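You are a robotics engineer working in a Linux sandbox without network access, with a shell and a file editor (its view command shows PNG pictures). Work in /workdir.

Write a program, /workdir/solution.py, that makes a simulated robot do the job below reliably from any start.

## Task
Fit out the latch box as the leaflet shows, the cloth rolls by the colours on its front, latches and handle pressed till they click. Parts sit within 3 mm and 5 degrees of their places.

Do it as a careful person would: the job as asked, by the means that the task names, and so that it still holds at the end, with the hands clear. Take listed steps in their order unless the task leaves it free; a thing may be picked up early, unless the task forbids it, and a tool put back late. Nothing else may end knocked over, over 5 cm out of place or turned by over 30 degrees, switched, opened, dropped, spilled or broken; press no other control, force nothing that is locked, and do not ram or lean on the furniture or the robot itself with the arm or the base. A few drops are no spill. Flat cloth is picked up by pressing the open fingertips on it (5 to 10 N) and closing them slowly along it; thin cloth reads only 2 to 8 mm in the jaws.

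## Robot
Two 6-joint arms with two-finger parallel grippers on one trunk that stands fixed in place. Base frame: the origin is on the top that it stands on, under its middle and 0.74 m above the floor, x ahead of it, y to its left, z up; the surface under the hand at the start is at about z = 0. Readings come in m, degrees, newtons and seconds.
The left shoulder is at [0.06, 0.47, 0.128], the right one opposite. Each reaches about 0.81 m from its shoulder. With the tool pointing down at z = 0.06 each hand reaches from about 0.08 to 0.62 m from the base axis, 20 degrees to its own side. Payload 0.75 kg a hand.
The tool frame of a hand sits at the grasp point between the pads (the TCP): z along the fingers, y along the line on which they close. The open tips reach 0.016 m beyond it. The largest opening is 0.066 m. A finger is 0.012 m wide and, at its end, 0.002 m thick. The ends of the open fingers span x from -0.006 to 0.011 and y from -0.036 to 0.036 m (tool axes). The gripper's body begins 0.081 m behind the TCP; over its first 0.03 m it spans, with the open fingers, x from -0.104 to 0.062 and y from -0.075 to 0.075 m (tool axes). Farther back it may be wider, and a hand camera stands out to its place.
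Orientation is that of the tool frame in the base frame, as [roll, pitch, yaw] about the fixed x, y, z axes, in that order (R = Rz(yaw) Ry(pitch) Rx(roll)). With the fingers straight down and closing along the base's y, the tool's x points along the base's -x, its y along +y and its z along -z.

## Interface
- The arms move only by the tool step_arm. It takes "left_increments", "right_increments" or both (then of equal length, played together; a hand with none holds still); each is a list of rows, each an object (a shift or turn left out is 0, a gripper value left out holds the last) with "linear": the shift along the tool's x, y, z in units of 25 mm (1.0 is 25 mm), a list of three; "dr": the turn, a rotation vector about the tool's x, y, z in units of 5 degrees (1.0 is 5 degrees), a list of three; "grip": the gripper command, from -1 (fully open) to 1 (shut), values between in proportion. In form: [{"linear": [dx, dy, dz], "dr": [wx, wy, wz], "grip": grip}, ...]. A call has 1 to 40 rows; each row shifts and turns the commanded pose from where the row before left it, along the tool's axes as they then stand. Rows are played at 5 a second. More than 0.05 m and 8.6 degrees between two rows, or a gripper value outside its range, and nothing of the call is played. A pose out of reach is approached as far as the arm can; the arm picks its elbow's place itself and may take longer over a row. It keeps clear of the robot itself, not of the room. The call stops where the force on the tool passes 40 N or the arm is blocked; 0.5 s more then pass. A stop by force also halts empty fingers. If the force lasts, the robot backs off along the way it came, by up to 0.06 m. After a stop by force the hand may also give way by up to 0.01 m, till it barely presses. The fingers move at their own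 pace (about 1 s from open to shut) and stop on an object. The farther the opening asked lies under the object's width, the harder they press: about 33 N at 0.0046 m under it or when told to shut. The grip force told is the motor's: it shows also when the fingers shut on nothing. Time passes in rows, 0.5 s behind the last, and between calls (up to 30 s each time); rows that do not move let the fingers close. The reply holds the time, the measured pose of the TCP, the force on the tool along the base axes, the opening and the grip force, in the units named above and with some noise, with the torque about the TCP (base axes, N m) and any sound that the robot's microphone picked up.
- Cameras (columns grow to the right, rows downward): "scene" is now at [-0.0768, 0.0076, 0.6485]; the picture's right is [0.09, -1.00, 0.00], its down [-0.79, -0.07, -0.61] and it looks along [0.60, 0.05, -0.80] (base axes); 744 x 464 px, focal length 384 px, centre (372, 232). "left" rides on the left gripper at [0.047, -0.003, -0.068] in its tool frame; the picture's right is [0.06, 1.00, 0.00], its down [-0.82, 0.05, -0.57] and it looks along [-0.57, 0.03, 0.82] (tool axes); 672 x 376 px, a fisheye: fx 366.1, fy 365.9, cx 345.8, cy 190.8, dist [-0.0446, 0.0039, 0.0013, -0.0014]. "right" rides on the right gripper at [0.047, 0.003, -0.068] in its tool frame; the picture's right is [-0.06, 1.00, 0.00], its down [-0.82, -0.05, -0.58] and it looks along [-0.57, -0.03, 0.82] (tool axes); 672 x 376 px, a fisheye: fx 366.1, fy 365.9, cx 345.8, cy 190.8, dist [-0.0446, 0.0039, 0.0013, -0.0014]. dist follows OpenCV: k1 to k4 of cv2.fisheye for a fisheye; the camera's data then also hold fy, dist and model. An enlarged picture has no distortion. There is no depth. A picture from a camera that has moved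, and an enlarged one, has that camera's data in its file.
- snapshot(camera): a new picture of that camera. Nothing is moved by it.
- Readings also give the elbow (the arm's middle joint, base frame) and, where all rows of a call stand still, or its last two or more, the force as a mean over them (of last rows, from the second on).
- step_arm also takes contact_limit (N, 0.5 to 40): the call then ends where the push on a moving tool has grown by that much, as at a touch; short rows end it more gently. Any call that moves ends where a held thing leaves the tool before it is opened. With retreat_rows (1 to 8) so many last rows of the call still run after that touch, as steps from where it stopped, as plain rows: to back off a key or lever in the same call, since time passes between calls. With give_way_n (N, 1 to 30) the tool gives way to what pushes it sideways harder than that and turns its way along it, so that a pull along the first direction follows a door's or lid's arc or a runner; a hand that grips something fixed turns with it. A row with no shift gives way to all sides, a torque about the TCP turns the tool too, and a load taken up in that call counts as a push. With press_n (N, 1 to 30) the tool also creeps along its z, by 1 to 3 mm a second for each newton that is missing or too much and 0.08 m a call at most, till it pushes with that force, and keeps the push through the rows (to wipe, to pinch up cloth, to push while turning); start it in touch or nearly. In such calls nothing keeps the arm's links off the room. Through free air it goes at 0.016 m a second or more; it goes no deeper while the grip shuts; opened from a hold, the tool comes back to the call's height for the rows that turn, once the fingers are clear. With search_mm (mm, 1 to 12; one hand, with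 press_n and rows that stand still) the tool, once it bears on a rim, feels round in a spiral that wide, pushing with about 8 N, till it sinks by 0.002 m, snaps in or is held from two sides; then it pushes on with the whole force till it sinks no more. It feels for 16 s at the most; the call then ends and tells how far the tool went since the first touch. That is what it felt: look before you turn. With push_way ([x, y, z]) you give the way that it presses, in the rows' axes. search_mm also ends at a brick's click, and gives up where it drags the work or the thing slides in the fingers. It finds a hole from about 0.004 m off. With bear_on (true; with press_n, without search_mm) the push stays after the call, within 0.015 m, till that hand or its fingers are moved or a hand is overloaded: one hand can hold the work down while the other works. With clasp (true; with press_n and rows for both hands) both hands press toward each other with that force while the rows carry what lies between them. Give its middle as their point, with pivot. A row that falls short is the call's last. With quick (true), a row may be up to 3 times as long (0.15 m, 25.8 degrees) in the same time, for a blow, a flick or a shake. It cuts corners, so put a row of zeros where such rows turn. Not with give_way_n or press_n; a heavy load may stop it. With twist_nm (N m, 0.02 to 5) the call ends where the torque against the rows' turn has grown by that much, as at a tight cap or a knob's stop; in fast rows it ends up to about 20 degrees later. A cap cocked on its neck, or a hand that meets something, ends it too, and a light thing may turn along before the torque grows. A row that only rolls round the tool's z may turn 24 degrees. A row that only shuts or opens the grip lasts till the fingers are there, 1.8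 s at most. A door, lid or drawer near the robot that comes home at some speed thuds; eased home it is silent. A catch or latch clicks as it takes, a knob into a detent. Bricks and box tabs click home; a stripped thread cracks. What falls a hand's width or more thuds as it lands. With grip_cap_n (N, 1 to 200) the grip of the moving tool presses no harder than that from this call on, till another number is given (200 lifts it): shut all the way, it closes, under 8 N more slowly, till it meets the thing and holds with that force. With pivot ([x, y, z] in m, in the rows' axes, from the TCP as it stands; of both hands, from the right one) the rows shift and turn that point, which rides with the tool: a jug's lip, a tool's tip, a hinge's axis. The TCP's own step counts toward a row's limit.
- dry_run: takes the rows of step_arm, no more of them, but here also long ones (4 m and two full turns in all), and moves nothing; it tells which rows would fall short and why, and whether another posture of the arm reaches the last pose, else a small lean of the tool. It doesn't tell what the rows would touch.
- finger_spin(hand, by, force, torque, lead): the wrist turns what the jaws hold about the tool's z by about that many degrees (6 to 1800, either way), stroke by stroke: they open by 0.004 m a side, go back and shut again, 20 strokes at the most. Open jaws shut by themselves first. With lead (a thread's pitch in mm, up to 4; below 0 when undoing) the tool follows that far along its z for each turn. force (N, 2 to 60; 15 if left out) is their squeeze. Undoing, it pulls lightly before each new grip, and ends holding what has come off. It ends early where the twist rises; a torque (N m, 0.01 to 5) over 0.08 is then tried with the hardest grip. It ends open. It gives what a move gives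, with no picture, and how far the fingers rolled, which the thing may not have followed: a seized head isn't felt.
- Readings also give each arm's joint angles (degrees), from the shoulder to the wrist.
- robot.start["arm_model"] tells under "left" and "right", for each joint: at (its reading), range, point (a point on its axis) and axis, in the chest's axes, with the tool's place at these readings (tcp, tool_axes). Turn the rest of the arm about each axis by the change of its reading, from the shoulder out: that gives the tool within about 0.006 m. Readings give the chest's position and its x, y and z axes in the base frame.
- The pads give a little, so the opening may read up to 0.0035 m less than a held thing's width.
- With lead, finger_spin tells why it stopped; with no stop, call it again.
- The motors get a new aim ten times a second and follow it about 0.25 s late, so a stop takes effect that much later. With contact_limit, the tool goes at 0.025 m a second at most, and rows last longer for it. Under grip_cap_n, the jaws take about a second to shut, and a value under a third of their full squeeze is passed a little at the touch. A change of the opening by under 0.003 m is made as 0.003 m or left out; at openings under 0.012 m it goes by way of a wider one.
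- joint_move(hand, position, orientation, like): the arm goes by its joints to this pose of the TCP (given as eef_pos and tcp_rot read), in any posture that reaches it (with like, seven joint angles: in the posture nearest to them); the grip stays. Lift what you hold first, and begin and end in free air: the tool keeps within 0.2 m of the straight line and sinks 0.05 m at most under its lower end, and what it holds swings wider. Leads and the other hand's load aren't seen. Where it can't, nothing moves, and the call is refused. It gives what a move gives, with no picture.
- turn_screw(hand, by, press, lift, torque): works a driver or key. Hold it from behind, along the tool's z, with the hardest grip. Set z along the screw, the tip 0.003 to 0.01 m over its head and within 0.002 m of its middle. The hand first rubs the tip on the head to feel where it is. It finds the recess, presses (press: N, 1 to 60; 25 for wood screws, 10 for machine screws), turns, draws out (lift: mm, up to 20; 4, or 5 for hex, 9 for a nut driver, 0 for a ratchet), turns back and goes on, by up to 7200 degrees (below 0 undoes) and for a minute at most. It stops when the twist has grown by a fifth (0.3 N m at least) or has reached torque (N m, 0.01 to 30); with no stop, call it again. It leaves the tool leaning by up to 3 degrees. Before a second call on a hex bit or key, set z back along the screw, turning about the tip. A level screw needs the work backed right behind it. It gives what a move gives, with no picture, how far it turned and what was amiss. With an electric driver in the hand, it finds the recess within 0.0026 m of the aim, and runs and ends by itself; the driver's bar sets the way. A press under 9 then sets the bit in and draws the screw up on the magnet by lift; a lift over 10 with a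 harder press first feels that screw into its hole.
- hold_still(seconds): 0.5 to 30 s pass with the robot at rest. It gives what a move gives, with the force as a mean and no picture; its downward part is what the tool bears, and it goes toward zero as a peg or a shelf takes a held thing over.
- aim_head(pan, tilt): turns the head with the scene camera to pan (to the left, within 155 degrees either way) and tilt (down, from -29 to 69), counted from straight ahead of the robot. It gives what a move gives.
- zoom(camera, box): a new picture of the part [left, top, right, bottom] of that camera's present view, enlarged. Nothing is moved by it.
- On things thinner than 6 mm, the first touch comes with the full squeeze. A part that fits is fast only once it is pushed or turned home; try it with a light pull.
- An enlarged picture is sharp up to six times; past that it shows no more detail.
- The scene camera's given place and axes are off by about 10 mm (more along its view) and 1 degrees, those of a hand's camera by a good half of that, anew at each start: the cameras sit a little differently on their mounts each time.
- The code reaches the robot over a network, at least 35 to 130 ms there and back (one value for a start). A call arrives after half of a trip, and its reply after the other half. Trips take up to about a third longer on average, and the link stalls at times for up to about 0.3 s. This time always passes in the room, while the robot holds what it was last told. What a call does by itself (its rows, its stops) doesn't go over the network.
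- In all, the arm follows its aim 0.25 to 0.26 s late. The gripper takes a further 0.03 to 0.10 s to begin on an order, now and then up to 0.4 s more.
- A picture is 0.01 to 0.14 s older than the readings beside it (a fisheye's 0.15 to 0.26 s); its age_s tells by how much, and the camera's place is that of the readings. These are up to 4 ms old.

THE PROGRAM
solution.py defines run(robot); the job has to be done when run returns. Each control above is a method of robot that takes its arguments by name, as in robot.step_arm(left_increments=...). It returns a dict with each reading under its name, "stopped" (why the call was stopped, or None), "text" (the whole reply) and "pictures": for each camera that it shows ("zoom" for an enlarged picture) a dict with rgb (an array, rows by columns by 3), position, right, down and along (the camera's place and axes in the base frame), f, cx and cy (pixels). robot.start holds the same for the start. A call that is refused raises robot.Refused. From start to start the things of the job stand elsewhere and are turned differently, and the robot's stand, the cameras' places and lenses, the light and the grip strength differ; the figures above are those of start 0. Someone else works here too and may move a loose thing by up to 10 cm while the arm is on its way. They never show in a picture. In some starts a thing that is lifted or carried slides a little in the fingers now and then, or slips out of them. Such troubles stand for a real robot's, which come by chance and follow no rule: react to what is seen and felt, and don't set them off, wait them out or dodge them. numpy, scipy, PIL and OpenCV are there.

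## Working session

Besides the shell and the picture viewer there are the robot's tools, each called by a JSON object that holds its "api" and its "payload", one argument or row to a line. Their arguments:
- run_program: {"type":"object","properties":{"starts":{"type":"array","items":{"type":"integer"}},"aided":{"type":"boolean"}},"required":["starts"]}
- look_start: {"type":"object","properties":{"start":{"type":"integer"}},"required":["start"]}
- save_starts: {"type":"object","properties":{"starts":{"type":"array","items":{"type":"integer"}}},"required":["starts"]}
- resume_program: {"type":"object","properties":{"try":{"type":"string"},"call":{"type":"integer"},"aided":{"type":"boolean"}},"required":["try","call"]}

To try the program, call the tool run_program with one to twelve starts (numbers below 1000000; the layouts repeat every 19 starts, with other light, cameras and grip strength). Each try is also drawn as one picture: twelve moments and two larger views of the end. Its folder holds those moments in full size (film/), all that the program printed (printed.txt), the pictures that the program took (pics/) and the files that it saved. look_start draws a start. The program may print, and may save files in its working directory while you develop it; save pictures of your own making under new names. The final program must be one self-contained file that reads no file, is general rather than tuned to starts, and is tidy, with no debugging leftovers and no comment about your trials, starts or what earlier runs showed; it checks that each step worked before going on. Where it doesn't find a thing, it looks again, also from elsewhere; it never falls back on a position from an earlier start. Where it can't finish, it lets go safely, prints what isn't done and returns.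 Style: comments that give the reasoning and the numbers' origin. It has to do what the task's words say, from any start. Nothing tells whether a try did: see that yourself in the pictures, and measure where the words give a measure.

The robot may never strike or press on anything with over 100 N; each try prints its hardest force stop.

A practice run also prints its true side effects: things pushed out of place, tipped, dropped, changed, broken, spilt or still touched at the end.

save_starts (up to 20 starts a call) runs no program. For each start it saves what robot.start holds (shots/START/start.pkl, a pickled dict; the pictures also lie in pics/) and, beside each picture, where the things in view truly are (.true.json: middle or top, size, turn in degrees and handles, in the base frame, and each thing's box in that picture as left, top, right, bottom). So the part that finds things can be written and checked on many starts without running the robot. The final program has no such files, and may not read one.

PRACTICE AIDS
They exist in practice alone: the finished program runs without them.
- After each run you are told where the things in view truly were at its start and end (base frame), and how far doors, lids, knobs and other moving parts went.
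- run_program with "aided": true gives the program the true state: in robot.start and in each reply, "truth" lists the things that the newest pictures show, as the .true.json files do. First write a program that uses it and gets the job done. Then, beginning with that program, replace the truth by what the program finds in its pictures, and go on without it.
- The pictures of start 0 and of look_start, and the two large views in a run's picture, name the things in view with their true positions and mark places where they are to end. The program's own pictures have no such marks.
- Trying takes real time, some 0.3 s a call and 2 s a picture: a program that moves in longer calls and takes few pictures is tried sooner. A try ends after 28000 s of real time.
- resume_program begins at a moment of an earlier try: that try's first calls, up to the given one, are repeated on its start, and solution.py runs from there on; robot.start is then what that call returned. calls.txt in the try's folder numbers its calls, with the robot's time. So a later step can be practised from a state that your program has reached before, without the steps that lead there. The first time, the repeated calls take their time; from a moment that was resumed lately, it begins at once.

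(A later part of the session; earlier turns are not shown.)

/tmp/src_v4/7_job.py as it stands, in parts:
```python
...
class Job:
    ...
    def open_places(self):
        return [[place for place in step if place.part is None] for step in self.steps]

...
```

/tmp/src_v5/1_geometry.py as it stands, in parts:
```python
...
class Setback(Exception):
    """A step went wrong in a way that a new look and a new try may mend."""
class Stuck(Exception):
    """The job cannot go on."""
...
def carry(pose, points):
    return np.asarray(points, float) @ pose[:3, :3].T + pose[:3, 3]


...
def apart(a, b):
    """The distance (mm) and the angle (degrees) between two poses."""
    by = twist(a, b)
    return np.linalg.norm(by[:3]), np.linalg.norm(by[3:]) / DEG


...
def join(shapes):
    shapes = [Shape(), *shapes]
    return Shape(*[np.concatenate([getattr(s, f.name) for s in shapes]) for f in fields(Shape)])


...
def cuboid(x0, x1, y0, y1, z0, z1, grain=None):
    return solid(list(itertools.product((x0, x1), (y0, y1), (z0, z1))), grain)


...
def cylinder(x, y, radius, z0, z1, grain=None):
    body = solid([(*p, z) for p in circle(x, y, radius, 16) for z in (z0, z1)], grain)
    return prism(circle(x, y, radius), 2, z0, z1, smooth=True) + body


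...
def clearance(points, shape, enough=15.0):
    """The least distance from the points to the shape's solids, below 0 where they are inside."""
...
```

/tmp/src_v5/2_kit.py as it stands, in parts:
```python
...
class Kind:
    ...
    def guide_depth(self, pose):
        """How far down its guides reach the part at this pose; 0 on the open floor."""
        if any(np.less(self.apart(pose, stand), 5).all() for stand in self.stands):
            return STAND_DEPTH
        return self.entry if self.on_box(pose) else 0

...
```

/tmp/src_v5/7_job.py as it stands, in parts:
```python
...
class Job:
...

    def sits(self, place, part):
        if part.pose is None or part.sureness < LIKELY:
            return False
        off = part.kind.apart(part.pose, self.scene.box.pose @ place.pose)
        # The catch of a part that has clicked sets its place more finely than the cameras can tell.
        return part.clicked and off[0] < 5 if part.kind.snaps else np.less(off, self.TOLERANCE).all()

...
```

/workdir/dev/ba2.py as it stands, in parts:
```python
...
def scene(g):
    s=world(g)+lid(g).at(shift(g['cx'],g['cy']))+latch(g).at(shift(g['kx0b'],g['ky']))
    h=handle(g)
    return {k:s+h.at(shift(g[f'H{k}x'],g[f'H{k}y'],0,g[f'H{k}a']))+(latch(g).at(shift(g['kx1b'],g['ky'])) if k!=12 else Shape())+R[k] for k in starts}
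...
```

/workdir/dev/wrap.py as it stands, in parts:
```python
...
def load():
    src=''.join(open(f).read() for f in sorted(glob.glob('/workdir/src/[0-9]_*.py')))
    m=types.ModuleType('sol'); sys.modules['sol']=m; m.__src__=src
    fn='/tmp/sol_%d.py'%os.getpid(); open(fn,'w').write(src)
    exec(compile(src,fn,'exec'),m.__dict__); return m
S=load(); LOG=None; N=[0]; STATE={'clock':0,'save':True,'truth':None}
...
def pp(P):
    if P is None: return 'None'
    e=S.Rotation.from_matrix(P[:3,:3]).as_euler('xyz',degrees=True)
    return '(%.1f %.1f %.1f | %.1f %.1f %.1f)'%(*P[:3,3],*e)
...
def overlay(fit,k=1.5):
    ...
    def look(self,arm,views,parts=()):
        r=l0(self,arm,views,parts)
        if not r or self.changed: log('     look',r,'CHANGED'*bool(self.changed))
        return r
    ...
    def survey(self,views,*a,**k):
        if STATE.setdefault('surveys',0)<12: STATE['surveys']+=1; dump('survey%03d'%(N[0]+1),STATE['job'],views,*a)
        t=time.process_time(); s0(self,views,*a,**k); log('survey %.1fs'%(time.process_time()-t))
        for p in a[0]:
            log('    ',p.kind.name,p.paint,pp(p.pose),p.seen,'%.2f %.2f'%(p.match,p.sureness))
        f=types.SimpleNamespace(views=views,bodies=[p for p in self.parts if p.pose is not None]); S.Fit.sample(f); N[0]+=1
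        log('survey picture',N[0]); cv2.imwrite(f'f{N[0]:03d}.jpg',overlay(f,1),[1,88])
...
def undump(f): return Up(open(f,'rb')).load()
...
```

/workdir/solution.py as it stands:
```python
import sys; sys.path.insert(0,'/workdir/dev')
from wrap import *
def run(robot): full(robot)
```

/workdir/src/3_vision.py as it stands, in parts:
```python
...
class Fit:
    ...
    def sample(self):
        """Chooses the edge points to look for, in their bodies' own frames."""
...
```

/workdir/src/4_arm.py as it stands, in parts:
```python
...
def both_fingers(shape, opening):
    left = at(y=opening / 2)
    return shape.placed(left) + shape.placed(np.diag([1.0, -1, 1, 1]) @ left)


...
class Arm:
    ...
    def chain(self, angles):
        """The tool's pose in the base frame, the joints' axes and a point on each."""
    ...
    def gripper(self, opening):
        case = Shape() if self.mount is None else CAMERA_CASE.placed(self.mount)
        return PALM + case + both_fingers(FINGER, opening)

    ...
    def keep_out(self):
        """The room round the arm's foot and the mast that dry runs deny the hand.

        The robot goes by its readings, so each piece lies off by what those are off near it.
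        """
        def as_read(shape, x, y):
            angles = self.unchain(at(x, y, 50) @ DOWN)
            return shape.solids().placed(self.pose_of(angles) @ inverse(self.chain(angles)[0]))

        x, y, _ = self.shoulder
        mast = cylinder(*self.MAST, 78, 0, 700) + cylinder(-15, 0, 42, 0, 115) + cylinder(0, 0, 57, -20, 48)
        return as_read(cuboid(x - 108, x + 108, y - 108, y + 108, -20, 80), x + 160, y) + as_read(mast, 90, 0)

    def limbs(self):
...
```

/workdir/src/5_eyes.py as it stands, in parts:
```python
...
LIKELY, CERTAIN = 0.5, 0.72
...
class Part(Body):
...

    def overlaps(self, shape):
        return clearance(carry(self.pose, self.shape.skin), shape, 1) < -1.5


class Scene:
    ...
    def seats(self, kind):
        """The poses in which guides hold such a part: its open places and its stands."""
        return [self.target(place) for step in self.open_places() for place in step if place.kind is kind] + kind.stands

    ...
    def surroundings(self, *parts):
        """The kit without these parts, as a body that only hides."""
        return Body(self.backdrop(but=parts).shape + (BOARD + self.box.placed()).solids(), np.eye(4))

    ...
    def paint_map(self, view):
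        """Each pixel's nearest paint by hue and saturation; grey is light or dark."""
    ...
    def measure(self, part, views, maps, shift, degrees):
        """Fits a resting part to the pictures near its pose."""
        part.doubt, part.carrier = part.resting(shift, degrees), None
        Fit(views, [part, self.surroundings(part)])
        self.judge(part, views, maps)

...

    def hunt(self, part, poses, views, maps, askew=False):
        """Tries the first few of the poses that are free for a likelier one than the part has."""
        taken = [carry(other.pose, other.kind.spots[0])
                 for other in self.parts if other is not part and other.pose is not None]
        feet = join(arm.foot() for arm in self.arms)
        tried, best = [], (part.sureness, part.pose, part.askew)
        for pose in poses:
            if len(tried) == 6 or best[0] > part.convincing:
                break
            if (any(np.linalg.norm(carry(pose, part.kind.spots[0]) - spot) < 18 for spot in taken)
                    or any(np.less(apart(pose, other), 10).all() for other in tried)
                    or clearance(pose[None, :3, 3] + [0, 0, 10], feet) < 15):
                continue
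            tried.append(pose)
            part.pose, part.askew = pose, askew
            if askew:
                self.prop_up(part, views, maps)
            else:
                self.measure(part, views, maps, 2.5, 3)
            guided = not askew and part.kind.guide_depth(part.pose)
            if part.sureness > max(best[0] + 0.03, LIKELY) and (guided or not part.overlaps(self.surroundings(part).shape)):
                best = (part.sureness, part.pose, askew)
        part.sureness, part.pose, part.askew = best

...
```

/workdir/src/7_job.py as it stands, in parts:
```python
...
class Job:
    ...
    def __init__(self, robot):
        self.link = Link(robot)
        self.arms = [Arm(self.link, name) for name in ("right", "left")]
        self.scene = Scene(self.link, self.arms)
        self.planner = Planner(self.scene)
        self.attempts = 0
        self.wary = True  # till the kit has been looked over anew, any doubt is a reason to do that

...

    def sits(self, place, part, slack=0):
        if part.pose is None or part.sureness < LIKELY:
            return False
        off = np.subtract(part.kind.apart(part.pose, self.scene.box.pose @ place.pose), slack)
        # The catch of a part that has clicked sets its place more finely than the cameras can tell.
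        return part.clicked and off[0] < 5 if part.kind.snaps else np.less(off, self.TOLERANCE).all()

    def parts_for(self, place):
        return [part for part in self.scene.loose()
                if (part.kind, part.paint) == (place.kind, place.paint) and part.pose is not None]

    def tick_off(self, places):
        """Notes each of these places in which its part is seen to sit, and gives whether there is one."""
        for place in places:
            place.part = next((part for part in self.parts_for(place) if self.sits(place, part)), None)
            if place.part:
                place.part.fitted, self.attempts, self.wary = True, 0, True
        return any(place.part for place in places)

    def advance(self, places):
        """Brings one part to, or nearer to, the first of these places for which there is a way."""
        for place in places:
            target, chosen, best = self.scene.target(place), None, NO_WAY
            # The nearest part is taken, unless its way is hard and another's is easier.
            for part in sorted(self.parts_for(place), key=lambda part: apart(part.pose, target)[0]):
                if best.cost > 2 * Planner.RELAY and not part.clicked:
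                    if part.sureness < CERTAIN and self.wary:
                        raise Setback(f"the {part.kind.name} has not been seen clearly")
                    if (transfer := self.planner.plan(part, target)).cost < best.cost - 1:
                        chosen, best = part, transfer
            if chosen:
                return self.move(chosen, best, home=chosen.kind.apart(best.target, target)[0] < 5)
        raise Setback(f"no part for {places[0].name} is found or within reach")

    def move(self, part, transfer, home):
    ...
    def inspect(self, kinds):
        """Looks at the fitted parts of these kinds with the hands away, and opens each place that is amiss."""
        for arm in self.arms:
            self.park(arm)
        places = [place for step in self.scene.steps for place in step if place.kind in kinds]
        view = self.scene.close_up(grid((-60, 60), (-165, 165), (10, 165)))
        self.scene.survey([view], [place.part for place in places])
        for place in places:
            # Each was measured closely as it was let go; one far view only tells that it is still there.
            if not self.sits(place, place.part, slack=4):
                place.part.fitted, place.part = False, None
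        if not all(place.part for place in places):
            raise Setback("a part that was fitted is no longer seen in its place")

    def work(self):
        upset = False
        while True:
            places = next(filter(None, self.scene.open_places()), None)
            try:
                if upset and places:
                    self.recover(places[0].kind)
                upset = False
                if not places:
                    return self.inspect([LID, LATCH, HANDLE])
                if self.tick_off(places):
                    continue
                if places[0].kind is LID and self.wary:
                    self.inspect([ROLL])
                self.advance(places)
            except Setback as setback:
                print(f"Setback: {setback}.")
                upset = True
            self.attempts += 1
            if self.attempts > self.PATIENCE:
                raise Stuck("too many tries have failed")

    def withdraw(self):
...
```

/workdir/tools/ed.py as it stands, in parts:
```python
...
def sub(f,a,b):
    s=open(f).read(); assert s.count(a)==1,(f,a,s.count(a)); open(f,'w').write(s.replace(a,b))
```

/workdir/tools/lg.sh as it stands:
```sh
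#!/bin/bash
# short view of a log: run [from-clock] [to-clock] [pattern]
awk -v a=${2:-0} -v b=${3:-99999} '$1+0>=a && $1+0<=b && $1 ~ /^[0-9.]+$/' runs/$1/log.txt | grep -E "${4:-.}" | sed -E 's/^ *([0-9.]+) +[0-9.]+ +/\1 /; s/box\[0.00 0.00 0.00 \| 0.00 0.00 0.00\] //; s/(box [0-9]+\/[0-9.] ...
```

View /workdir/runs/023_start72/film.png

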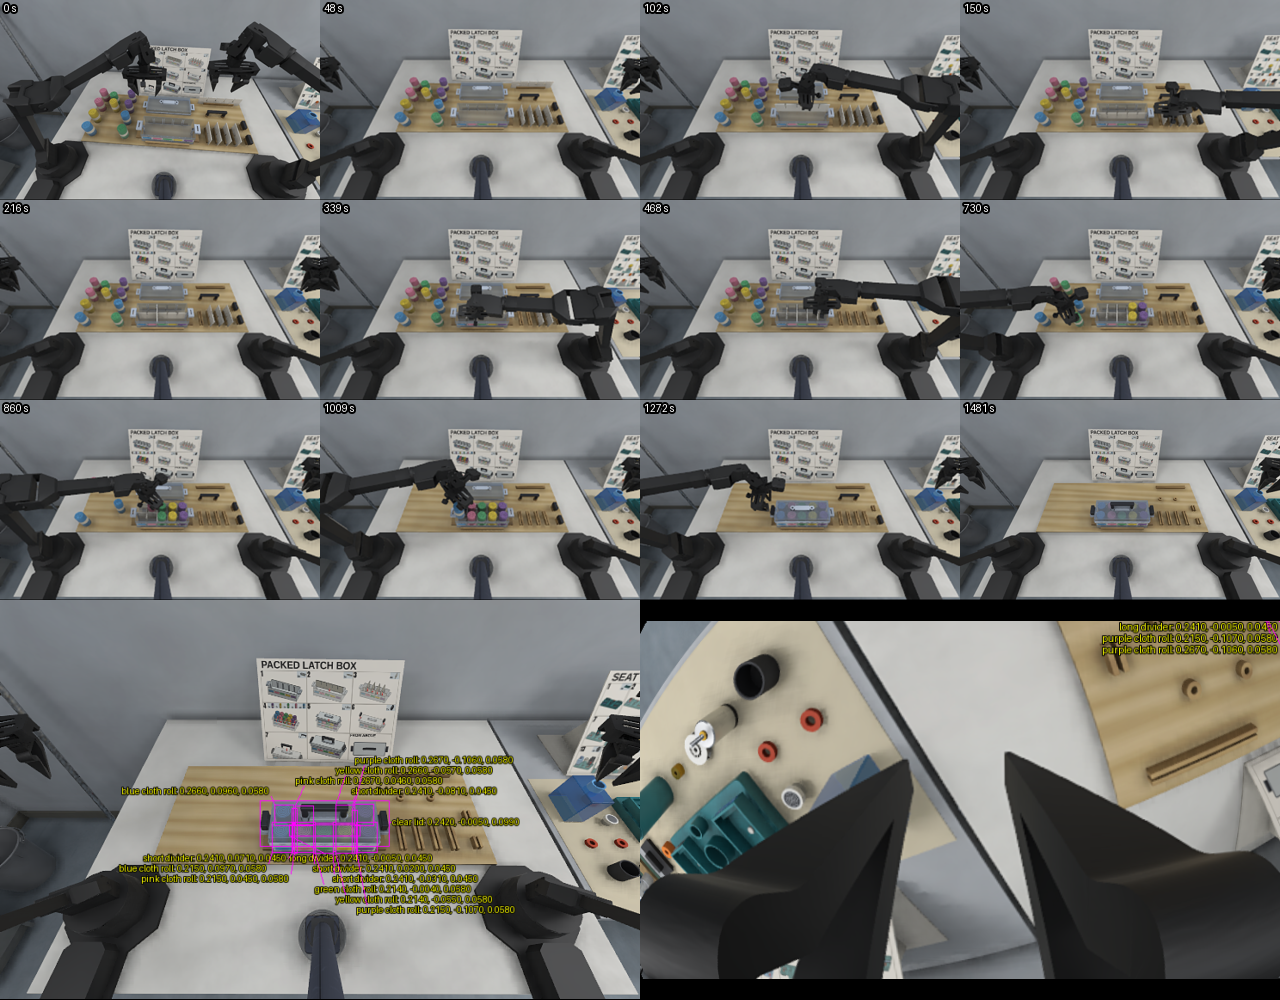

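```bash
cd /workdir; ls runs/023_start72/*.pkl runs/023_start70/*.pkl | tr '\n' ' '; cat > /tmp/t1.py <<'E'
import sys; sys.path.insert(0,'/workdir/dev')
from wrap import *
ims=[]
for f in ('runs/023_start72/survey172.pkl','runs/023_start70/survey172.pkl'):
    job,views,parts=undump(f); sc=job.scene
    maps=[sc.paint_map(v) for v in views]
    for p in parts:
        b=p.pose; sc.measure(p,views,maps,1.5,2); print(p.kind.name,pp(b),'->',pp(p.pose),p.seen,'%.2f %.2f'%(p.match,p.sureness))
    fit=types.SimpleNamespace(views=views,bodies=parts+[sc.surroundings(*parts)]); S.Fit.sample(fit)
    im=overlay(fit,2); ims.append(np.hstack([im[330:650,100:400],im[330:650,1150:1450]]))
    pm=cv2.resize((maps[0]==S.DARK).astype(np.uint8)*255,None,fx=2,fy=2); pm=np.dstack([pm]*3)
    ims[-1]=np.hstack([ims[-1],pm[330:650,100:400],pm[330:650,1150:1450]])
cv2.imwrite('/tmp/a.png',np.vstack(ims))
E
python /tmp/t1.py
```

```text
runs/023_start70/rec.pkl runs/023_start70/setback1160.pkl runs/023_start70/setback1430.pkl runs/023_start70/survey007.pkl runs/023_start70/survey134.pkl runs/023_start70/survey147.pkl runs/023_start70/survey172.pkl runs/023_start70/survey173.pkl runs/023_start70/survey174.pkl runs/023_start70/survey175.pkl runs/023_start70/survey176.pkl runs/023_start70/survey177.pkl runs/023_start70/survey178.pkl runs/023_start70/survey179.pkl runs/023_start72/rec.pkl runs/023_start72/setback1321.pkl runs/023_start72/setback1466.pkl runs/023_start72/survey007.pkl runs/023_start72/survey134.pkl runs/023_start72/survey159.pkl runs/023_start72/survey172.pkl runs/023_start72/survey173.pkl runs/023_start72/survey174.pkl runs/023_start72/survey175.pkl runs/023_start72/survey176.pkl runs/023_start72/survey177.pkl runs/023_start72/survey178.pkl runs/023_start72/survey179.pkl runs/023_start72/survey180.pkl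 lid (0.0 1.0 74.0 | -0.0 -0.0 -0.0) -> (0.4 1.2 74.0 | -0.0 -0.0 0.0) 1060 0.71 1.00
latch (-0.1 143.9 70.7 | 0.2 -0.2 -179.9) -> (-0.2 142.8 70.5 | 1.3 -0.4 -179.9) 44 0.68 0.68
latch (0.1 -141.7 70.4 | 1.2 0.0 -0.0) -> (-0.1 -140.9 70.3 | 2.2 0.2 -0.1) 41 0.63 0.63
handle (-0.8 0.8 113.7 | -1.0 0.7 -0.4) -> (-0.6 1.1 113.4 | -0.2 0.5 -0.2) 126 0.97 0.97
lid (0.8 0.4 74.0 | 0.0 0.0 0.1) -> (0.3 0.4 74.0 | 0.0 0.0 0.2) 1048 0.78 1.00
latch (-0.0 142.8 70.7 | -0.0 -0.1 -179.6) -> (0.1 142.2 70.6 | 0.8 -0.2 -179.8) 44 0.70 0.70
latch (0.7 -143.1 70.0 | -0.3 0.0 -179.9) -> (0.8 -142.3 70.0 | -1.4 -0.2 179.8) 44 0.68 0.68
handle (-0.5 -0.0 112.1 | -0.8 1.4 -0.1) -> (-0.2 0.2 112.4 | -0.2 0.9 0.0) 125 0.98 0.98
```

View /tmp/a.png

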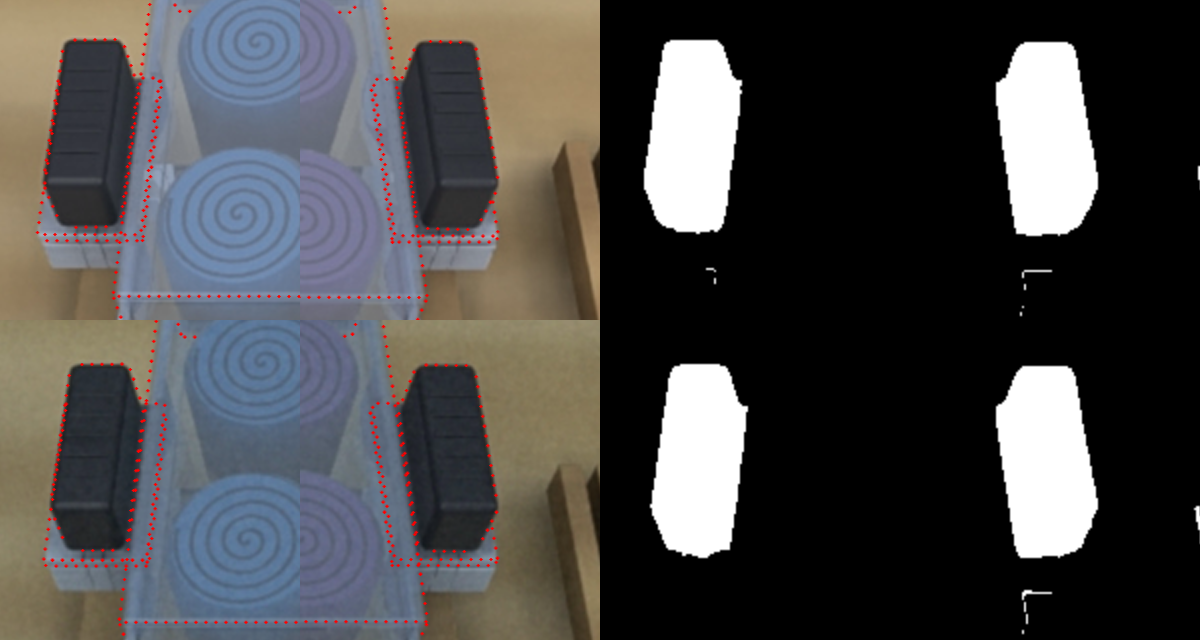

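```bash
cd /workdir; for s in 68 72 74 75 70 73 69 81; do echo "--- $s"; W=250 tools/lg.sh 023_start$s 1100 2000 "===== (latch|handle)|PRINT" | sed -E 's/\| -?0\.[0-9] -?0\.[0-9] /|/g' | cut -c1-210| head -14; done
```

```text
--- 68
1117.0 ===== latch (-20.2 -400.1 11.4 |-0.2) -> (-0.2 143.2 70.5 |0.1) 15.8s ('right', 'cost 15.3', 'via', '(-0.2 143.2 70.5 |0.1)', 'tilt 12 12', 'bend 142 39')
1117.0 ===== latch (59.8 -400.0 11.4 |-0.4) -> (-0.2 143.2 70.5 |0.1) 21.6s ('right', 'cost 13.9', 'via', '(-0.2 143.2 70.5 |0.1)', 'tilt 12 12', 'bend 127 39')
1208.1 ===== latch (0.0 143.5 72.0 |0.1) -> (0.0 143.4 70.5 |0.1) 1.5s ('left', 'cost 0.4', 'via', '(0.0 143.4 70.5 |-179.9)', 'tilt 12 12', 'bend 91 91')
1249.0 ===== latch (-20.2 -400.1 11.4 |-0.2) -> (0.6 -142.6 70.5 |0.1) 1.4s ('right', 'cost 2.9', 'via', '(0.6 -142.6 70.5 |0.1)', 'tilt 12 12', 'bend 141 112')
1274.3 PRINT Setback: a pose was out of reach.
1280.7 ===== latch (-20.1 -400.2 11.4 | 0 0 179.9) -> (0.6 -142.6 70.5 |0.1) 1.4s ('right', 'cost 2.9', 'via', '(0.6 -142.6 70.5 |0.1)', 'tilt 12 12', 'bend 142 112')
1297.4 PRINT Setback: a pose was out of reach.
1304.4 ===== latch (-20.2 -400.1 11.4 | 0 0.0 -0.1) -> (0.6 -142.6 70.5 |0.2) 1.5s ('right', 'cost 5.3', 'via', '(0.6 -142.6 70.5 |-179.8)', 'tilt 12 12', 'bend 142 113')
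1318.5 PRINT Setback: a pose was out of reach.
1323.0 ===== latch (-20.2 -400.1 11.4 | 0.0 0 180.0) -> (0.6 -142.6 70.5 |0.2) 8.5s ('right', 'cost 5.9', 'via', '(0.6 -142.6 70.5 |0.2)', 'tilt 12 12', 'bend 142 112')
1346.3 PRINT Setback: a pose was out of reach.
1353.0 ===== latch (-20.2 -400.1 11.4 | 0 0.0 -0.1) -> (0.7 -142.6 70.5 |0.2) 9.2s ('right', 'cost 6.6', 'via', '(60.0 -400.0 11.4 |0.0)', 'tilt 0 0', 'bend 141 128')
1393.7 ===== latch (58.8 -400.1 11.4 | 0 0.0 -0.2) -> (0.7 -142.6 70.5 |0.2) 1.5s ('right', 'cost 1.6', 'via', '(0.7 -142.6 70.5 |0.2)', 'tilt 12 12', 'bend 128 112')
1444.3 ===== handle (125.7 -270.6 10.0 |-0.1) -> (0.1 0.4 113.0 |0.3) 0.8s ('right', 'cost 0.3', 'via', '(0.1 0.4 113.0 |0.3)', 'tilt 0 0', 'bend 107 65')
--- 72
1110.4 ===== latch (-20.2 -400.0 11.4 |-0.2) -> (-0.4 143.8 70.5 |0.1) 23.3s ('right', 'cost 19.2', 'via', '(-145.0 -178.0 8.0 | -90.0 0.0 0.0)', 'tilt 55 35', 'bend 123 86')
1110.4 ===== latch (59.8 -399.9 11.4 |-0.3) -> (-0.4 143.8 70.5 |0.1) 24.2s ('right', 'cost 18.1', 'via', '(-145.0 -178.0 8.0 | -90.0 0.0 0.0)', 'tilt 55 35', 'bend 128 86')
1186.5 ===== latch (-149.8 -173.7 8.0 | -90.0 0 -1.0) -> (-0.4 143.9 70.5 |0.1) 11.0s ('left', 'cost 6.3', 'via', '(-0.4 143.9 70.5 |0.1)', 'tilt 35 55', 'bend 66 130')
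1259.4 ===== latch (0 143.8 71.7 | 0 0 -0.1) -> (0 143.8 70.5 |0.0) 1.5s ('left', 'cost 0.5', 'via', '(0 143.8 70.5 |-180.0)', 'tilt 12 12', 'bend 100 100')
1293.1 ===== latch (-20.2 -400.0 11.4 |-0.2) -> (-0.1 -142.2 70.5 |-0.0) 1.3s ('right', 'cost 1.7', 'via', '(-0.1 -142.2 70.5 |-0.0)', 'tilt 12 12', 'bend 142 103')
1321.6 PRINT Setback: a pose was out of reach.
1328.4 ===== latch (-20.1 -400.1 11.4 | 0 0 -0.0) -> (-0.1 -142.2 70.5 |-0.0) 1.3s ('right', 'cost 1.8', 'via', '(-0.1 -142.2 70.5 |-0.0)', 'tilt 12 12', 'bend 137 103')
1392.8 ===== handle (125.6 -270.4 10.0 |-0.1) -> (0 0.5 113.0 |-0.0) 0.8s ('right', 'cost 0.6', 'via', '(0 0.5 113.0 |-0.0)', 'tilt 12 12', 'bend 106 64')
1466.6 PRINT Setback: a part that was fitted is no longer seen in its place.
1466.6 PRINT Setback: no part for the left latch is found or within reach.
1466.6 PRINT Setback: no part for the left latch is found or within reach.
1466.6 PRINT Setback: no part for the left latch is found or within reach.
1466.6 PRINT Setback: no part for the left latch is found or within reach.
1466.6 PRINT Setback: no part for the left latch is found or within reach.
--- 74
1143.8 ===== latch (-20.2 -400.0 11.4 |-0.4) -> (-0.6 144.0 70.5 |0.2) 24.7s ('right', 'cost 20.4', 'via', '(-145.0 -178.0 8.0 | -90.0 0.0 0.0)', 'tilt 55 35', 'bend 123 86')
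1143.8 ===== latch (59.9 -399.9 11.4 |-0.4) -> (-0.6 144.0 70.5 |0.2) 21.8s ('right', 'cost 18.0', 'via', '(-145.0 -178.0 8.0 | -90.0 0.0 0.0)', 'tilt 55 35', 'bend 129 86')
1209.0 ===== latch (-143.7 -179.4 8.0 | -90.0 0.0 0.2) -> (-0.5 144.1 70.5 |0.2) 10.6s ('left', 'cost 6.3', 'via', '(-0.5 144.1 70.5 |0.2)', 'tilt 35 55', 'bend 64 130')
1292.1 ===== latch (-0.3 144.5 71.0 |0.2) -> (-0.6 144.0 70.5 |0.2) 1.6s ('left', 'cost 0.5', 'via', '(-0.6 144.0 70.5 |-179.8)', 'tilt 12 12', 'bend 100 100')
1323.8 ===== latch (-20.2 -400.0 11.4 |-0.4) -> (0.3 -142.1 70.5 |0.1) 1.6s ('right', 'cost 2.2', 'via', '(0.3 -142.1 70.5 |0.1)', 'tilt 12 12', 'bend 142 103')
1347.3 PRINT Setback: a pose was out of reach.
1354.0 ===== latch (-20.1 -400.1 11.4 | 0 0.0 -0.3) -> (0.2 -142.1 70.5 |0.1) 1.4s ('right', 'cost 2.1', 'via', '(0.2 -142.1 70.5 |0.1)', 'tilt 12 12', 'bend 136 103')
1409.2 ===== handle (123.0 -307.0 10.0 |153.0) -> (-0.4 1.1 113.0 |0.1) 0.9s ('right', 'cost 0.4', 'via', '(-0.4 1.1 113.0 |0.1)', 'tilt 12 12', 'bend 113 63')
1486.5 PRINT The box is fitted out.
--- 75
1317.8 ===== latch (-20.2 -400.0 11.4 |-0.3) -> (0.8 144.5 70.5 |-0.0) 19.3s ('right', 'cost 20.3', 'via', '(0.8 144.5 70.5 |-0.0)', 'tilt 12 12', 'bend 140 33')
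1317.8 ===== latch (59.8 -399.9 11.4 |-0.5) -> (0.8 144.5 70.5 |-0.0) 23.8s ('right', 'cost 18.0', 'via', '(-145.0 -178.0 8.0 | -90.0 0.0 0.0)', 'tilt 55 35', 'bend 118 98')
1396.4 ===== latch (-144.7 -177.6 8.0 | -90.0 0.0 0.9) -> (0.8 144.5 70.5 |-0.0) 13.1s ('left', 'cost 6.3', 'via', '(0.8 144.5 70.5 |-0.0)', 'tilt 45 45', 'bend 60 117')
1481.1 ===== latch (1.4 143.5 71.1 |-0.3) -> (0.9 143.8 70.5 |0.0) 1.4s ('left', 'cost 0.5', 'via', '(0.9 143.8 70.5 |-180.0)', 'tilt 13 12', 'bend 91 91')
1519.0 ===== latch (-20.2 -400.0 11.4 |-0.3) -> (0.9 -142.1 70.5 |0.0) 1.6s ('right', 'cost 1.7', 'via', '(0.9 -142.1 70.5 |-180.0)', 'tilt 12 12', 'bend 140 111')
1542.5 PRINT Setback: a pose was out of reach.
1547.2 ===== latch (-20.1 -399.9 11.4 |-179.9) -> (0.9 -142.1 70.5 |0.0) 1.0s ('right', 'cost 1.6', 'via', '(0.9 -142.1 70.5 |0.0)', 'tilt 12 12', 'bend 140 110')
1563.8 PRINT Setback: a pose was out of reach.
1570.8 ===== latch (-20.2 -400.1 11.4 | 0 0.0 -0.0) -> (0.9 -142.1 70.5 |-0.0) 1.3s ('right', 'cost 4.1', 'via', '(0.9 -142.1 70.5 |-0.0)', 'tilt 12 12', 'bend 139 110')
1628.6 ===== handle (128.1 -246.0 10.0 |49.5) -> (0.3 1.4 113.0 |0.0) 1.2s ('right', 'cost 0.5', 'via', '(0.3 1.4 113.0 |0.0)', 'tilt 0 0', 'bend 102 62')
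1697.9 PRINT The box is fitted out.
--- 70
1140.4 ===== latch (-150.9 -176.0 8.0 | -90.0 0.0 -1.4) -> (-0.2 142.8 70.5 |0.2) 10.4s ('left', 'cost 6.2', 'via', '(-0.2 142.8 70.5 |0.2)', 'tilt 45 45', 'bend 75 124')
1160.2 PRINT Setback: no clear way was found for the hand.
1160.2 ===== latch (-150.9 -176.0 8.0 | 90.0 0 178.6) -> (-0.2 142.8 70.5 |0.2) 19.7s ('left', 'cost 9.0', 'via', '(-0.2 142.8 70.5 |0.2)', 'tilt 35 55', 'bend 65 129')
1253.3 ===== latch (0.1 142.6 71.6 |0.3) -> (0 142.8 70.5 |0.1) 1.6s ('left', 'cost 0.6', 'via', '(0 142.8 70.5 |-179.9)', 'tilt 12 12', 'bend 99 100')
1285.7 ===== latch (-20.2 -400.0 11.4 |-0.4) -> (0.4 -143.4 70.5 |0.1) 9.1s ('right', 'cost 5.8', 'via', '(0.4 -143.4 70.5 |-179.9)', 'tilt 0 0', 'bend 139 94')
1362.1 ===== handle (128.0 -309.1 10.0 |124.8) -> (0.2 0.0 113.0 |0.1) 0.7s ('right', 'cost 0.3', 'via', '(0.2 0.0 113.0 |0.1)', 'tilt 12 12', 'bend 113 62')
1430.1 PRINT Setback: a part that was fitted is no longer seen in its place.
1430.1 PRINT Setback: no part for the right latch is found or within reach.
1430.1 PRINT Setback: no part for the right latch is found or within reach.
1430.1 PRINT Setback: no part for the right latch is found or within reach.
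1430.1 PRINT Setback: no part for the right latch is found or within reach.
1430.1 PRINT Setback: no part for the right latch is found or within reach.
1430.1 PRINT The box is fitted out.
--- 73
1136.2 ===== latch (-20.2 -400.0 11.4 |-0.2) -> (0.7 143.0 70.5 |-0.3) 24.0s ('right', 'cost 18.0', 'via', '(-145.0 -178.0 8.0 | -90.0 0.0 0.0)', 'tilt 55 35', 'bend 123 86')
1136.2 ===== latch (59.8 -400.0 11.4 |-0.3) -> (0.7 143.0 70.5 |-0.3) 24.0s ('right', 'cost 17.8', 'via', '(-145.0 -178.0 8.0 | -90.0 0.0 0.0)', 'tilt 55 35', 'bend 128 86')
1211.9 ===== latch (-145.9 -178.4 8.0 | -90.0 0.0 -0.1) -> (0.8 143.0 70.5 |-0.3) 10.8s ('left', 'cost 6.2', 'via', '(0.8 143.0 70.5 |-0.3)', 'tilt 45 45', 'bend 75 124')
1305.9 ===== latch (0.9 143.7 71.3 | 0.8 1.0 1.0) -> (0.9 143.2 70.5 |-0.2) 1.5s ('left', 'cost 0.7', 'via', '(0.9 143.2 70.5 |179.8)', 'tilt 11 12', 'bend 98 99')
1341.5 ===== latch (59.8 -400.0 11.4 |-0.3) -> (0 -142.8 70.5 |-0.2) 1.5s ('right', 'cost 0.9', 'via', '(0 -142.8 70.5 |-0.2)', 'tilt 12 12', 'bend 127 103')
1405.4 ===== handle (108.8 -331.0 10.0 |89.3) -> (0.4 0.6 113.0 |-0.1) 0.6s ('right', 'cost 0.4', 'via', '(0.4 0.6 113.0 |-0.1)', 'tilt 12 12', 'bend 118 63')
1475.3 PRINT The box is fitted out.
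--- 69
1242.7 ===== latch (57.9 -366.9 10.0 |166.5) -> (-0.8 142.9 70.5 |-0.0) 11.7s ('right', 'cost 10.1', 'via', '(-0.9 -143.3 70.5 |-0.0)', 'tilt 12 12', 'bend 121 82')
1242.7 ===== latch (-20.2 -399.9 11.4 |-0.3) -> (-0.8 142.9 70.5 |-0.0) 12.0s ('right', 'cost 10.1', 'via', '(-0.9 -143.3 70.5 |-0.0)', 'tilt 12 12', 'bend 135 82')
1321.7 ===== latch (-1.1 -143.1 71.8 | 0.1 0 -0.1) -> (-0.9 142.9 70.5 |-0.0) 1.5s ('left', 'cost 4.7', 'via', '(-0.9 142.9 70.5 |180.0)', 'tilt 12 12', 'bend 54 117')
1396.6 ===== latch (-20.2 -399.9 11.4 |-0.3) -> (-1.0 -143.3 70.5 |-0.0) 1.2s ('right', 'cost 0.6', 'via', '(-1.0 -143.3 70.5 |-0.0)', 'tilt 12 12', 'bend 135 82')
1449.9 ===== handle (113.8 -272.0 10.0 |109.6) -> (-1.1 0.3 113.0 |0.1) 0.8s ('right', 'cost 2.9', 'via', '(-1.1 0.3 113.0 |0.1)', 'tilt 35 35', 'bend 115 61')
1529.0 PRINT The box is fitted out.
--- 81
1230.3 ===== latch (-20.2 -399.9 11.4 |-0.3) -> (0.0 143.8 70.5 |0.1) 17.8s ('right', 'cost 18.5', 'via', '(-145.0 -178.0 8.0 | -90.0 0.0 0.0)', 'tilt 55 35', 'bend 113 71')
1230.3 ===== latch (59.8 -400.0 11.4 |-0.5) -> (0.0 143.8 70.5 |0.1) 19.5s ('right', 'cost 18.6', 'via', '(-145.0 -178.0 8.0 | -90.0 0.0 0.0)', 'tilt 55 35', 'bend 130 71')
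1309.7 ===== latch (-144.0 -177.4 8.0 | -90.0 0.0 -0.9) -> (0.0 143.9 70.5 |0.1) 12.1s ('left', 'cost 6.8', 'via', '(0.0 143.9 70.5 |0.1)', 'tilt 20 70', 'bend 62 140')
1398.2 ===== latch (0.0 143.6 71.7 |0.4) -> (0.1 143.8 70.5 |0.1) 1.3s ('left', 'cost 0.6', 'via', '(0.1 143.8 70.5 |-179.9)', 'tilt 12 12', 'bend 108 109')
1431.9 ===== latch (59.8 -400.0 11.4 |-0.5) -> (0.4 -142.2 70.5 |0.0) 1.4s ('right', 'cost 0.8', 'via', '(0.4 -142.2 70.5 |0.0)', 'tilt 12 12', 'bend 124 92')
1493.4 ===== handle (115.9 -325.0 10.0 |-1.3) -> (0.4 1.0 113.0 |0.0) 0.6s ('right', 'cost 1.7', 'via', '(0.4 1.0 113.0 |0.0)', 'tilt 24 24', 'bend 111 62')
1560.2 PRINT The box is fitted out.
```

```bash
cd /workdir; cat > /tmp/t2.py <<'E'
import sys; sys.path.insert(0,'/workdir/dev')
from wrap import *
for s,ts in ((68,(1271.2,1294.3,1315,1343)),(72,(1318.6,)),(74,(1344.2,)),(75,(1539.2,1560.7))):
    rec=pickle.load(open(f'runs/023_start{s}/rec.pkl','rb'))
    job,=undump(sorted(glob.glob(f'runs/023_start{s}/setback*.pkl'))[0]); arm=job.arms[0]
    x,y,_=arm.shoulder
    for r in rec:
        if r['arm']=='right' and r['by'].startswith('grasp') and r['t0']>1200 and not r['load']:
            P=arm.chain(r['end'])[0]
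            if P[2,3]<85 and P[1,3]<-380 and P[0,3]<250:
                C=arm.chain(r['cmds'][-3])[0]
                out=[]
                for T in (P,C):
                    sk=S.carry(T,arm.gripper(54).skin)
                    cub=S.cuboid(x-108,x+108,y-108,y+108,-20,80)
                    f=S.carry(T,S.both_fingers(S.FINGER,54).skin); pal=S.carry(T,S.PALM.skin)
                    out.append('%.1f fing %.1f palm-cyl %.1f'%(S.clearance(sk,cub,40),S.clearance(f,cub,40),np.hypot(pal[:,0]-x,pal[:,1]-y)[pal[:,2]<190].min()))
                print(s,'%.1f'%r['t1'],'FAIL' if min(abs(r['t1']-t) for t in ts)<1 else 'ok  ',pp(P),'cmd',pp(C)[:22],out,np.degrees(r['end']).round())
E
python /tmp/t2.py; grep -n "1315\|1343" runs/023_start68/log.txt | grep "out of" | cut -c1-200
```

```text
861:1315.3 306.9    << step_arm None ["right hand out of reach, approached as far as the arm can: row 2 (row 2: the arm would meet the robot's body; short by 0.004 m and 0.0 degrees)"]
877:1343.3 317.5    << step_arm None ["right hand out of reach, approached as far as the arm can: row 3 (row 3: the arm would meet the robot's body; short by 0.004 m and 0.0 degrees)"]
```

```bash
cd /workdir; sed -i "s/r\['by'\].startswith('grasp') and/'grasp' in r['by'] and/" /tmp/t2.py; python /tmp/t2.py
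```

```text
68 1271.2 FAIL (219.8 -452.1 58.3 | 179.2 10.7 94.2) cmd (219.0 -453.4 49.9 | 1 ['1.1 fing 1.1 palm-cyl 84.1', '0.5 fing 0.5 palm-cyl 83.3'] [ 19. -16. 140. -12.  59. 112.]
68 1294.3 FAIL (221.1 -458.6 60.8 | -176.9 12.2 -86.2) cmd (221.7 -454.6 52.4 | - ['3.2 fing 3.2 palm-cyl 80.6', '1.4 fing 1.4 palm-cyl 81.5'] [ -12.  -18.  141.   15.   58. -113.]
68 1315.3 FAIL (220.8 -465.9 61.4 | 177.0 -12.0 93.5) cmd (221.7 -463.2 50.4 | 1 ['3.1 fing 3.1 palm-cyl 80.0', '0.7 fing 0.7 palm-cyl 80.6'] [-14. -18. 141.  14.  59.  65.]
68 1343.3 FAIL (222.8 -457.0 56.9 | -176.9 12.3 -86.3) cmd (221.9 -456.8 52.8 | - ['4.1 fing 4.1 palm-cyl 82.4', '1.5 fing 1.5 palm-cyl 81.6'] [ -11.  -17.  141.   15.   57. -113.]
68 1372.5 ok   (224.9 -454.9 52.1 | 179.0 2.4 -176.5) cmd (224.8 -455.3 52.1 | 1 ['21.5 fing 21.5 palm-cyl 135.0', '21.7 fing 21.7 palm-cyl 135.2'] [  4. -17. 141.   1.  54.  -0.]
72 1318.6 FAIL (219.8 -405.6 55.5 | -179.2 12.7 -91.7) cmd (223.6 -405.7 49.6 | - ['2.0 fing 2.0 palm-cyl 83.7', '3.4 fing 3.4 palm-cyl 88.3'] [  8. -17. 142.  15.  54. -90.]
72 1342.3 ok   (219.2 -406.5 50.1 | -179.9 11.2 88.9) cmd (218.6 -408.1 50.3 | 1 ['1.1 fing 1.1 palm-cyl 98.6', '1.3 fing 1.3 palm-cyl 97.7'] [ 33.  -9. 137. -11.  59. 130.]
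74 1344.2 FAIL (220.8 -408.5 57.0 | -178.7 10.2 -91.7) cmd (217.9 -406.3 48.9 | - ['2.8 fing 2.8 palm-cyl 84.3', '-0.4 fing -0.4 palm-cyl 82.2'] [ 10. -18. 141.  12.  54. -85.]
74 1367.9 ok   (221.2 -405.5 51.5 | 177.9 12.2 88.5) cmd (223.5 -408.1 52.4 | 1 ['1.1 fing 1.1 palm-cyl 99.0', '2.9 fing 2.9 palm-cyl 100.0'] [ 35.  -9. 137. -13.  59. 133.]
75 1539.2 FAIL (219.2 -466.5 55.5 | -178.6 -9.8 96.0) cmd (218.8 -465.2 50.1 | - ['3.0 fing 3.0 palm-cyl 85.9', '1.8 fing 1.8 palm-cyl 85.4'] [-10. -14. 139.  10.  60.  68.]
75 1560.7 FAIL (218.2 -460.4 57.2 | 178.8 9.8 -83.7) cmd (218.7 -457.7 51.3 | 1 ['2.7 fing 2.7 palm-cyl 85.5', '2.1 fing 2.1 palm-cyl 86.3'] [  -8.  -15.  139.   11.   60. -110.]
75 1584.6 ok   (226.5 -462.2 55.4 | -178.8 15.0 96.3) cmd (226.3 -464.3 55.4 | - ['7.2 fing 7.2 palm-cyl 93.5', '7.2 fing 7.2 palm-cyl 93.5'] [ 20. -12. 139. -17.  59. 113.]
```

```bash
cd /workdir; rm -rf /tmp/src_v6; cp -r src /tmp/src_v6; cat tools/ed.py; cat > /tmp/e1.py <<'E'
exec(open('/workdir/tools/ed.py').read())
sub(A,'''        mast = cylinder(*self.MAST, 78, 0, 700) + cylinder(-15, 0, 42, 0, 115) + cylinder(0, 0, 57, -20, 48)
        return as_read(cuboid(x - 108, x + 108, y - 108, y + 108, -20, 80), x + 160, y) + as_read(mast, 90, 0)
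''','''        foot = cuboid(x - 108, x + 108, y - 108, y + 108, -20, 80) + cylinder(x, y, 90, 0, 165)
        mast = cylinder(*self.MAST, 78, 0, 700) + cylinder(-15, 0, 42, 0, 115) + cylinder(0, 0, 57, -20, 48)
        return as_read(foot, x + 160, y) + as_read(mast, 90, 0)
''')
sub(Y,'''            guided = not askew and part.kind.guide_depth(part.pose)
            if part.sureness > max(best[0] + 0.03, LIKELY) and (guided or not part.overlaps(self.surroundings(part).shape)):
                best = (part.sureness, part.pose, askew)
''','''            if part.sureness > max(best[0] + 0.03, LIKELY) and self.has_room(part):
                best = (part.sureness, part.pose, askew)
''')
sub(Y,'''    def hunt(self, part, poses, views, maps, askew=False):
''','''    def has_room(self, part):
        """Whether a part can be where it is seen: in guides of its own, or clear of all else."""
        if any(np.less(part.kind.apart(part.pose, seat), 6).all() for seat in self.seats(part.kind)):
            return True
        return clearance(carry(part.pose, part.shape.skin), self.surroundings(part).shape, 1) > -1.5

    def hunt(self, part, poses, views, maps, askew=False):
''')
sub(Y,'''
    def overlaps(self, shape):
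        return clearance(carry(self.pose, self.shape.skin), shape, 1) < -1.5
''','')
sub(J,'''    def sits(self, place, part, slack=0):
        if part.pose is None or part.sureness < LIKELY:
            return False
        off = np.subtract(part.kind.apart(part.pose, self.scene.box.pose @ place.pose), slack)
''','''    def sits(self, place, part):
        if part.sureness < LIKELY:
            return False
        off = part.kind.apart(part.pose, self.scene.box.pose @ place.pose)
''')
sub(J,'''                place.part.fitted, self.attempts, self.wary = True, 0, True
''','''                place.part.fitted, self.wary = True, True
''')
sub(J,'''        self.attempts = 0
''','')
sub(J,'''        raise Setback(f"no part for {places[0].name} is found or within reach")
''','''        # What no hand can take may be a shadow or a reflection, so it is doubted at the next look.
        for part in self.parts_for(places[0]):
            part.misses.append(part.pose)
        raise Setback(f"no part for {places[0].name} is found or within reach")
''')
sub(J,'''        """Looks at the fitted parts of these kinds with the hands away, and opens each place that is amiss."""
''','''        """Looks at the fitted parts of these kinds with the hands away, and opens each emptied place."""
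''')
sub(J,'''        self.scene.survey([view], [place.part for place in places])
        for place in places:
            # Each was measured closely as it was let go; one far view only tells that it is still there.
            if not self.sits(place, place.part, slack=4):
                place.part.fitted, place.part = False, None
''','''        paint_map = self.scene.paint_map(view)
        for place in places:
            # Each was measured closely as it was let go; one far view only tells that it is still there.
            part, pose = place.part, place.part.pose
            self.scene.measure(part, [view], [paint_map], 1.5, 2)
            if part.sureness < 0.35 or part.kind.apart(part.pose, pose)[0] > 5:
                part.fitted, place.part = False, None
''')
sub(J,'''        upset = False
        while True:
            places = next(filter(None, self.scene.open_places()), None)
            try:
''','''        upset, attempts, fewest_open = False, 0, np.inf
        while attempts <= self.PATIENCE:
            steps = self.scene.open_places()
            places, still_open = next(filter(None, steps), None), sum(map(len, steps))
            attempts, fewest_open = 0 if still_open < fewest_open else attempts + 1, min(still_open, fewest_open)
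            try:
''')
sub(J,'''            self.attempts += 1
            if self.attempts > self.PATIENCE:
                raise Stuck("too many tries have failed")
''','''        raise Stuck("too many tries have failed")
''')
E
python /tmp/e1.py; sed -n '/def work/,/def withdraw/p' src/7_job.py
```

```text
A='/workdir/src/4_arm.py'; V='/workdir/src/3_vision.py'; Y='/workdir/src/5_eyes.py'; J='/workdir/src/7_job.py'; P='/workdir/src/6_plan.py'; K='/workdir/src/2_kit.py'; G='/workdir/src/1_geometry.py'; W='/workdir/dev/wrap.py'
def sub(f,a,b):
    s=open(f).read(); assert s.count(a)==1,(f,a,s.count(a)); open(f,'w').write(s.replace(a,b))
    def work(self):
        upset, attempts, fewest_open = False, 0, np.inf
        while attempts <= self.PATIENCE:
            steps = self.scene.open_places()
            places, still_open = next(filter(None, steps), None), sum(map(len, steps))
            attempts, fewest_open = 0 if still_open < fewest_open else attempts + 1, min(still_open, fewest_open)
            try:
                if upset and places:
                    self.recover(places[0].kind)
                upset = False
                if not places:
                    return self.inspect([LID, LATCH, HANDLE])
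                if self.tick_off(places):
                    continue
                if places[0].kind is LID and self.wary:
                    self.inspect([ROLL])
                self.advance(places)
            except Setback as setback:
                print(f"Setback: {setback}.")
                upset = True
        raise Stuck("too many tries have failed")

    def withdraw(self):
```

```bash
cd /workdir; cp solution.py dev/stub.py; cat > tools/build.py <<'E'
import glob,ast,re
parts=[open(f).read().strip('\n') for f in sorted(glob.glob('/workdir/src/[0-9]_*.py'))]
src='\n\n\n'.join(parts)+'\n'
open('/workdir/solution.py','w').write(src)
tree=ast.parse(src)
L=src.split('\n'); print(len(L),'lines; over 100:',sum(len(l)>100 for l in L),'over 110:',sum(len(l)>110 for l in L),'max',max(map(len,L)))
names=re.findall(r'[A-Za-z_]\w*',src)
defs=set()
for n in ast.walk(tree):
    if isinstance(n,(ast.FunctionDef,ast.ClassDef)): defs.add(n.name)
    if isinstance(n,ast.Name) and isinstance(n.ctx,ast.Store): defs.add(n.id)
    if isinstance(n,ast.alias): defs.add(n.asname or n.name)
    if isinstance(n,ast.arg): defs.add(n.arg)
print('used once:',[d for d in sorted(defs) if names.count(d)==1])
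E
python tools/build.py; python - <<'E'
import random
random.seed(5)
for lay in (4,7,10,14):
    n=random.randrange(1000,999000); n+= (lay-n)%19; print(n,n%19)
E
```

```text
2086 lines; over 100: 112 over 110: 27 max 121
used once: ['DIVIDER_TOP', 'WOOD', '__add__']
654174 4
268857 7
778820 10
376955 14
```

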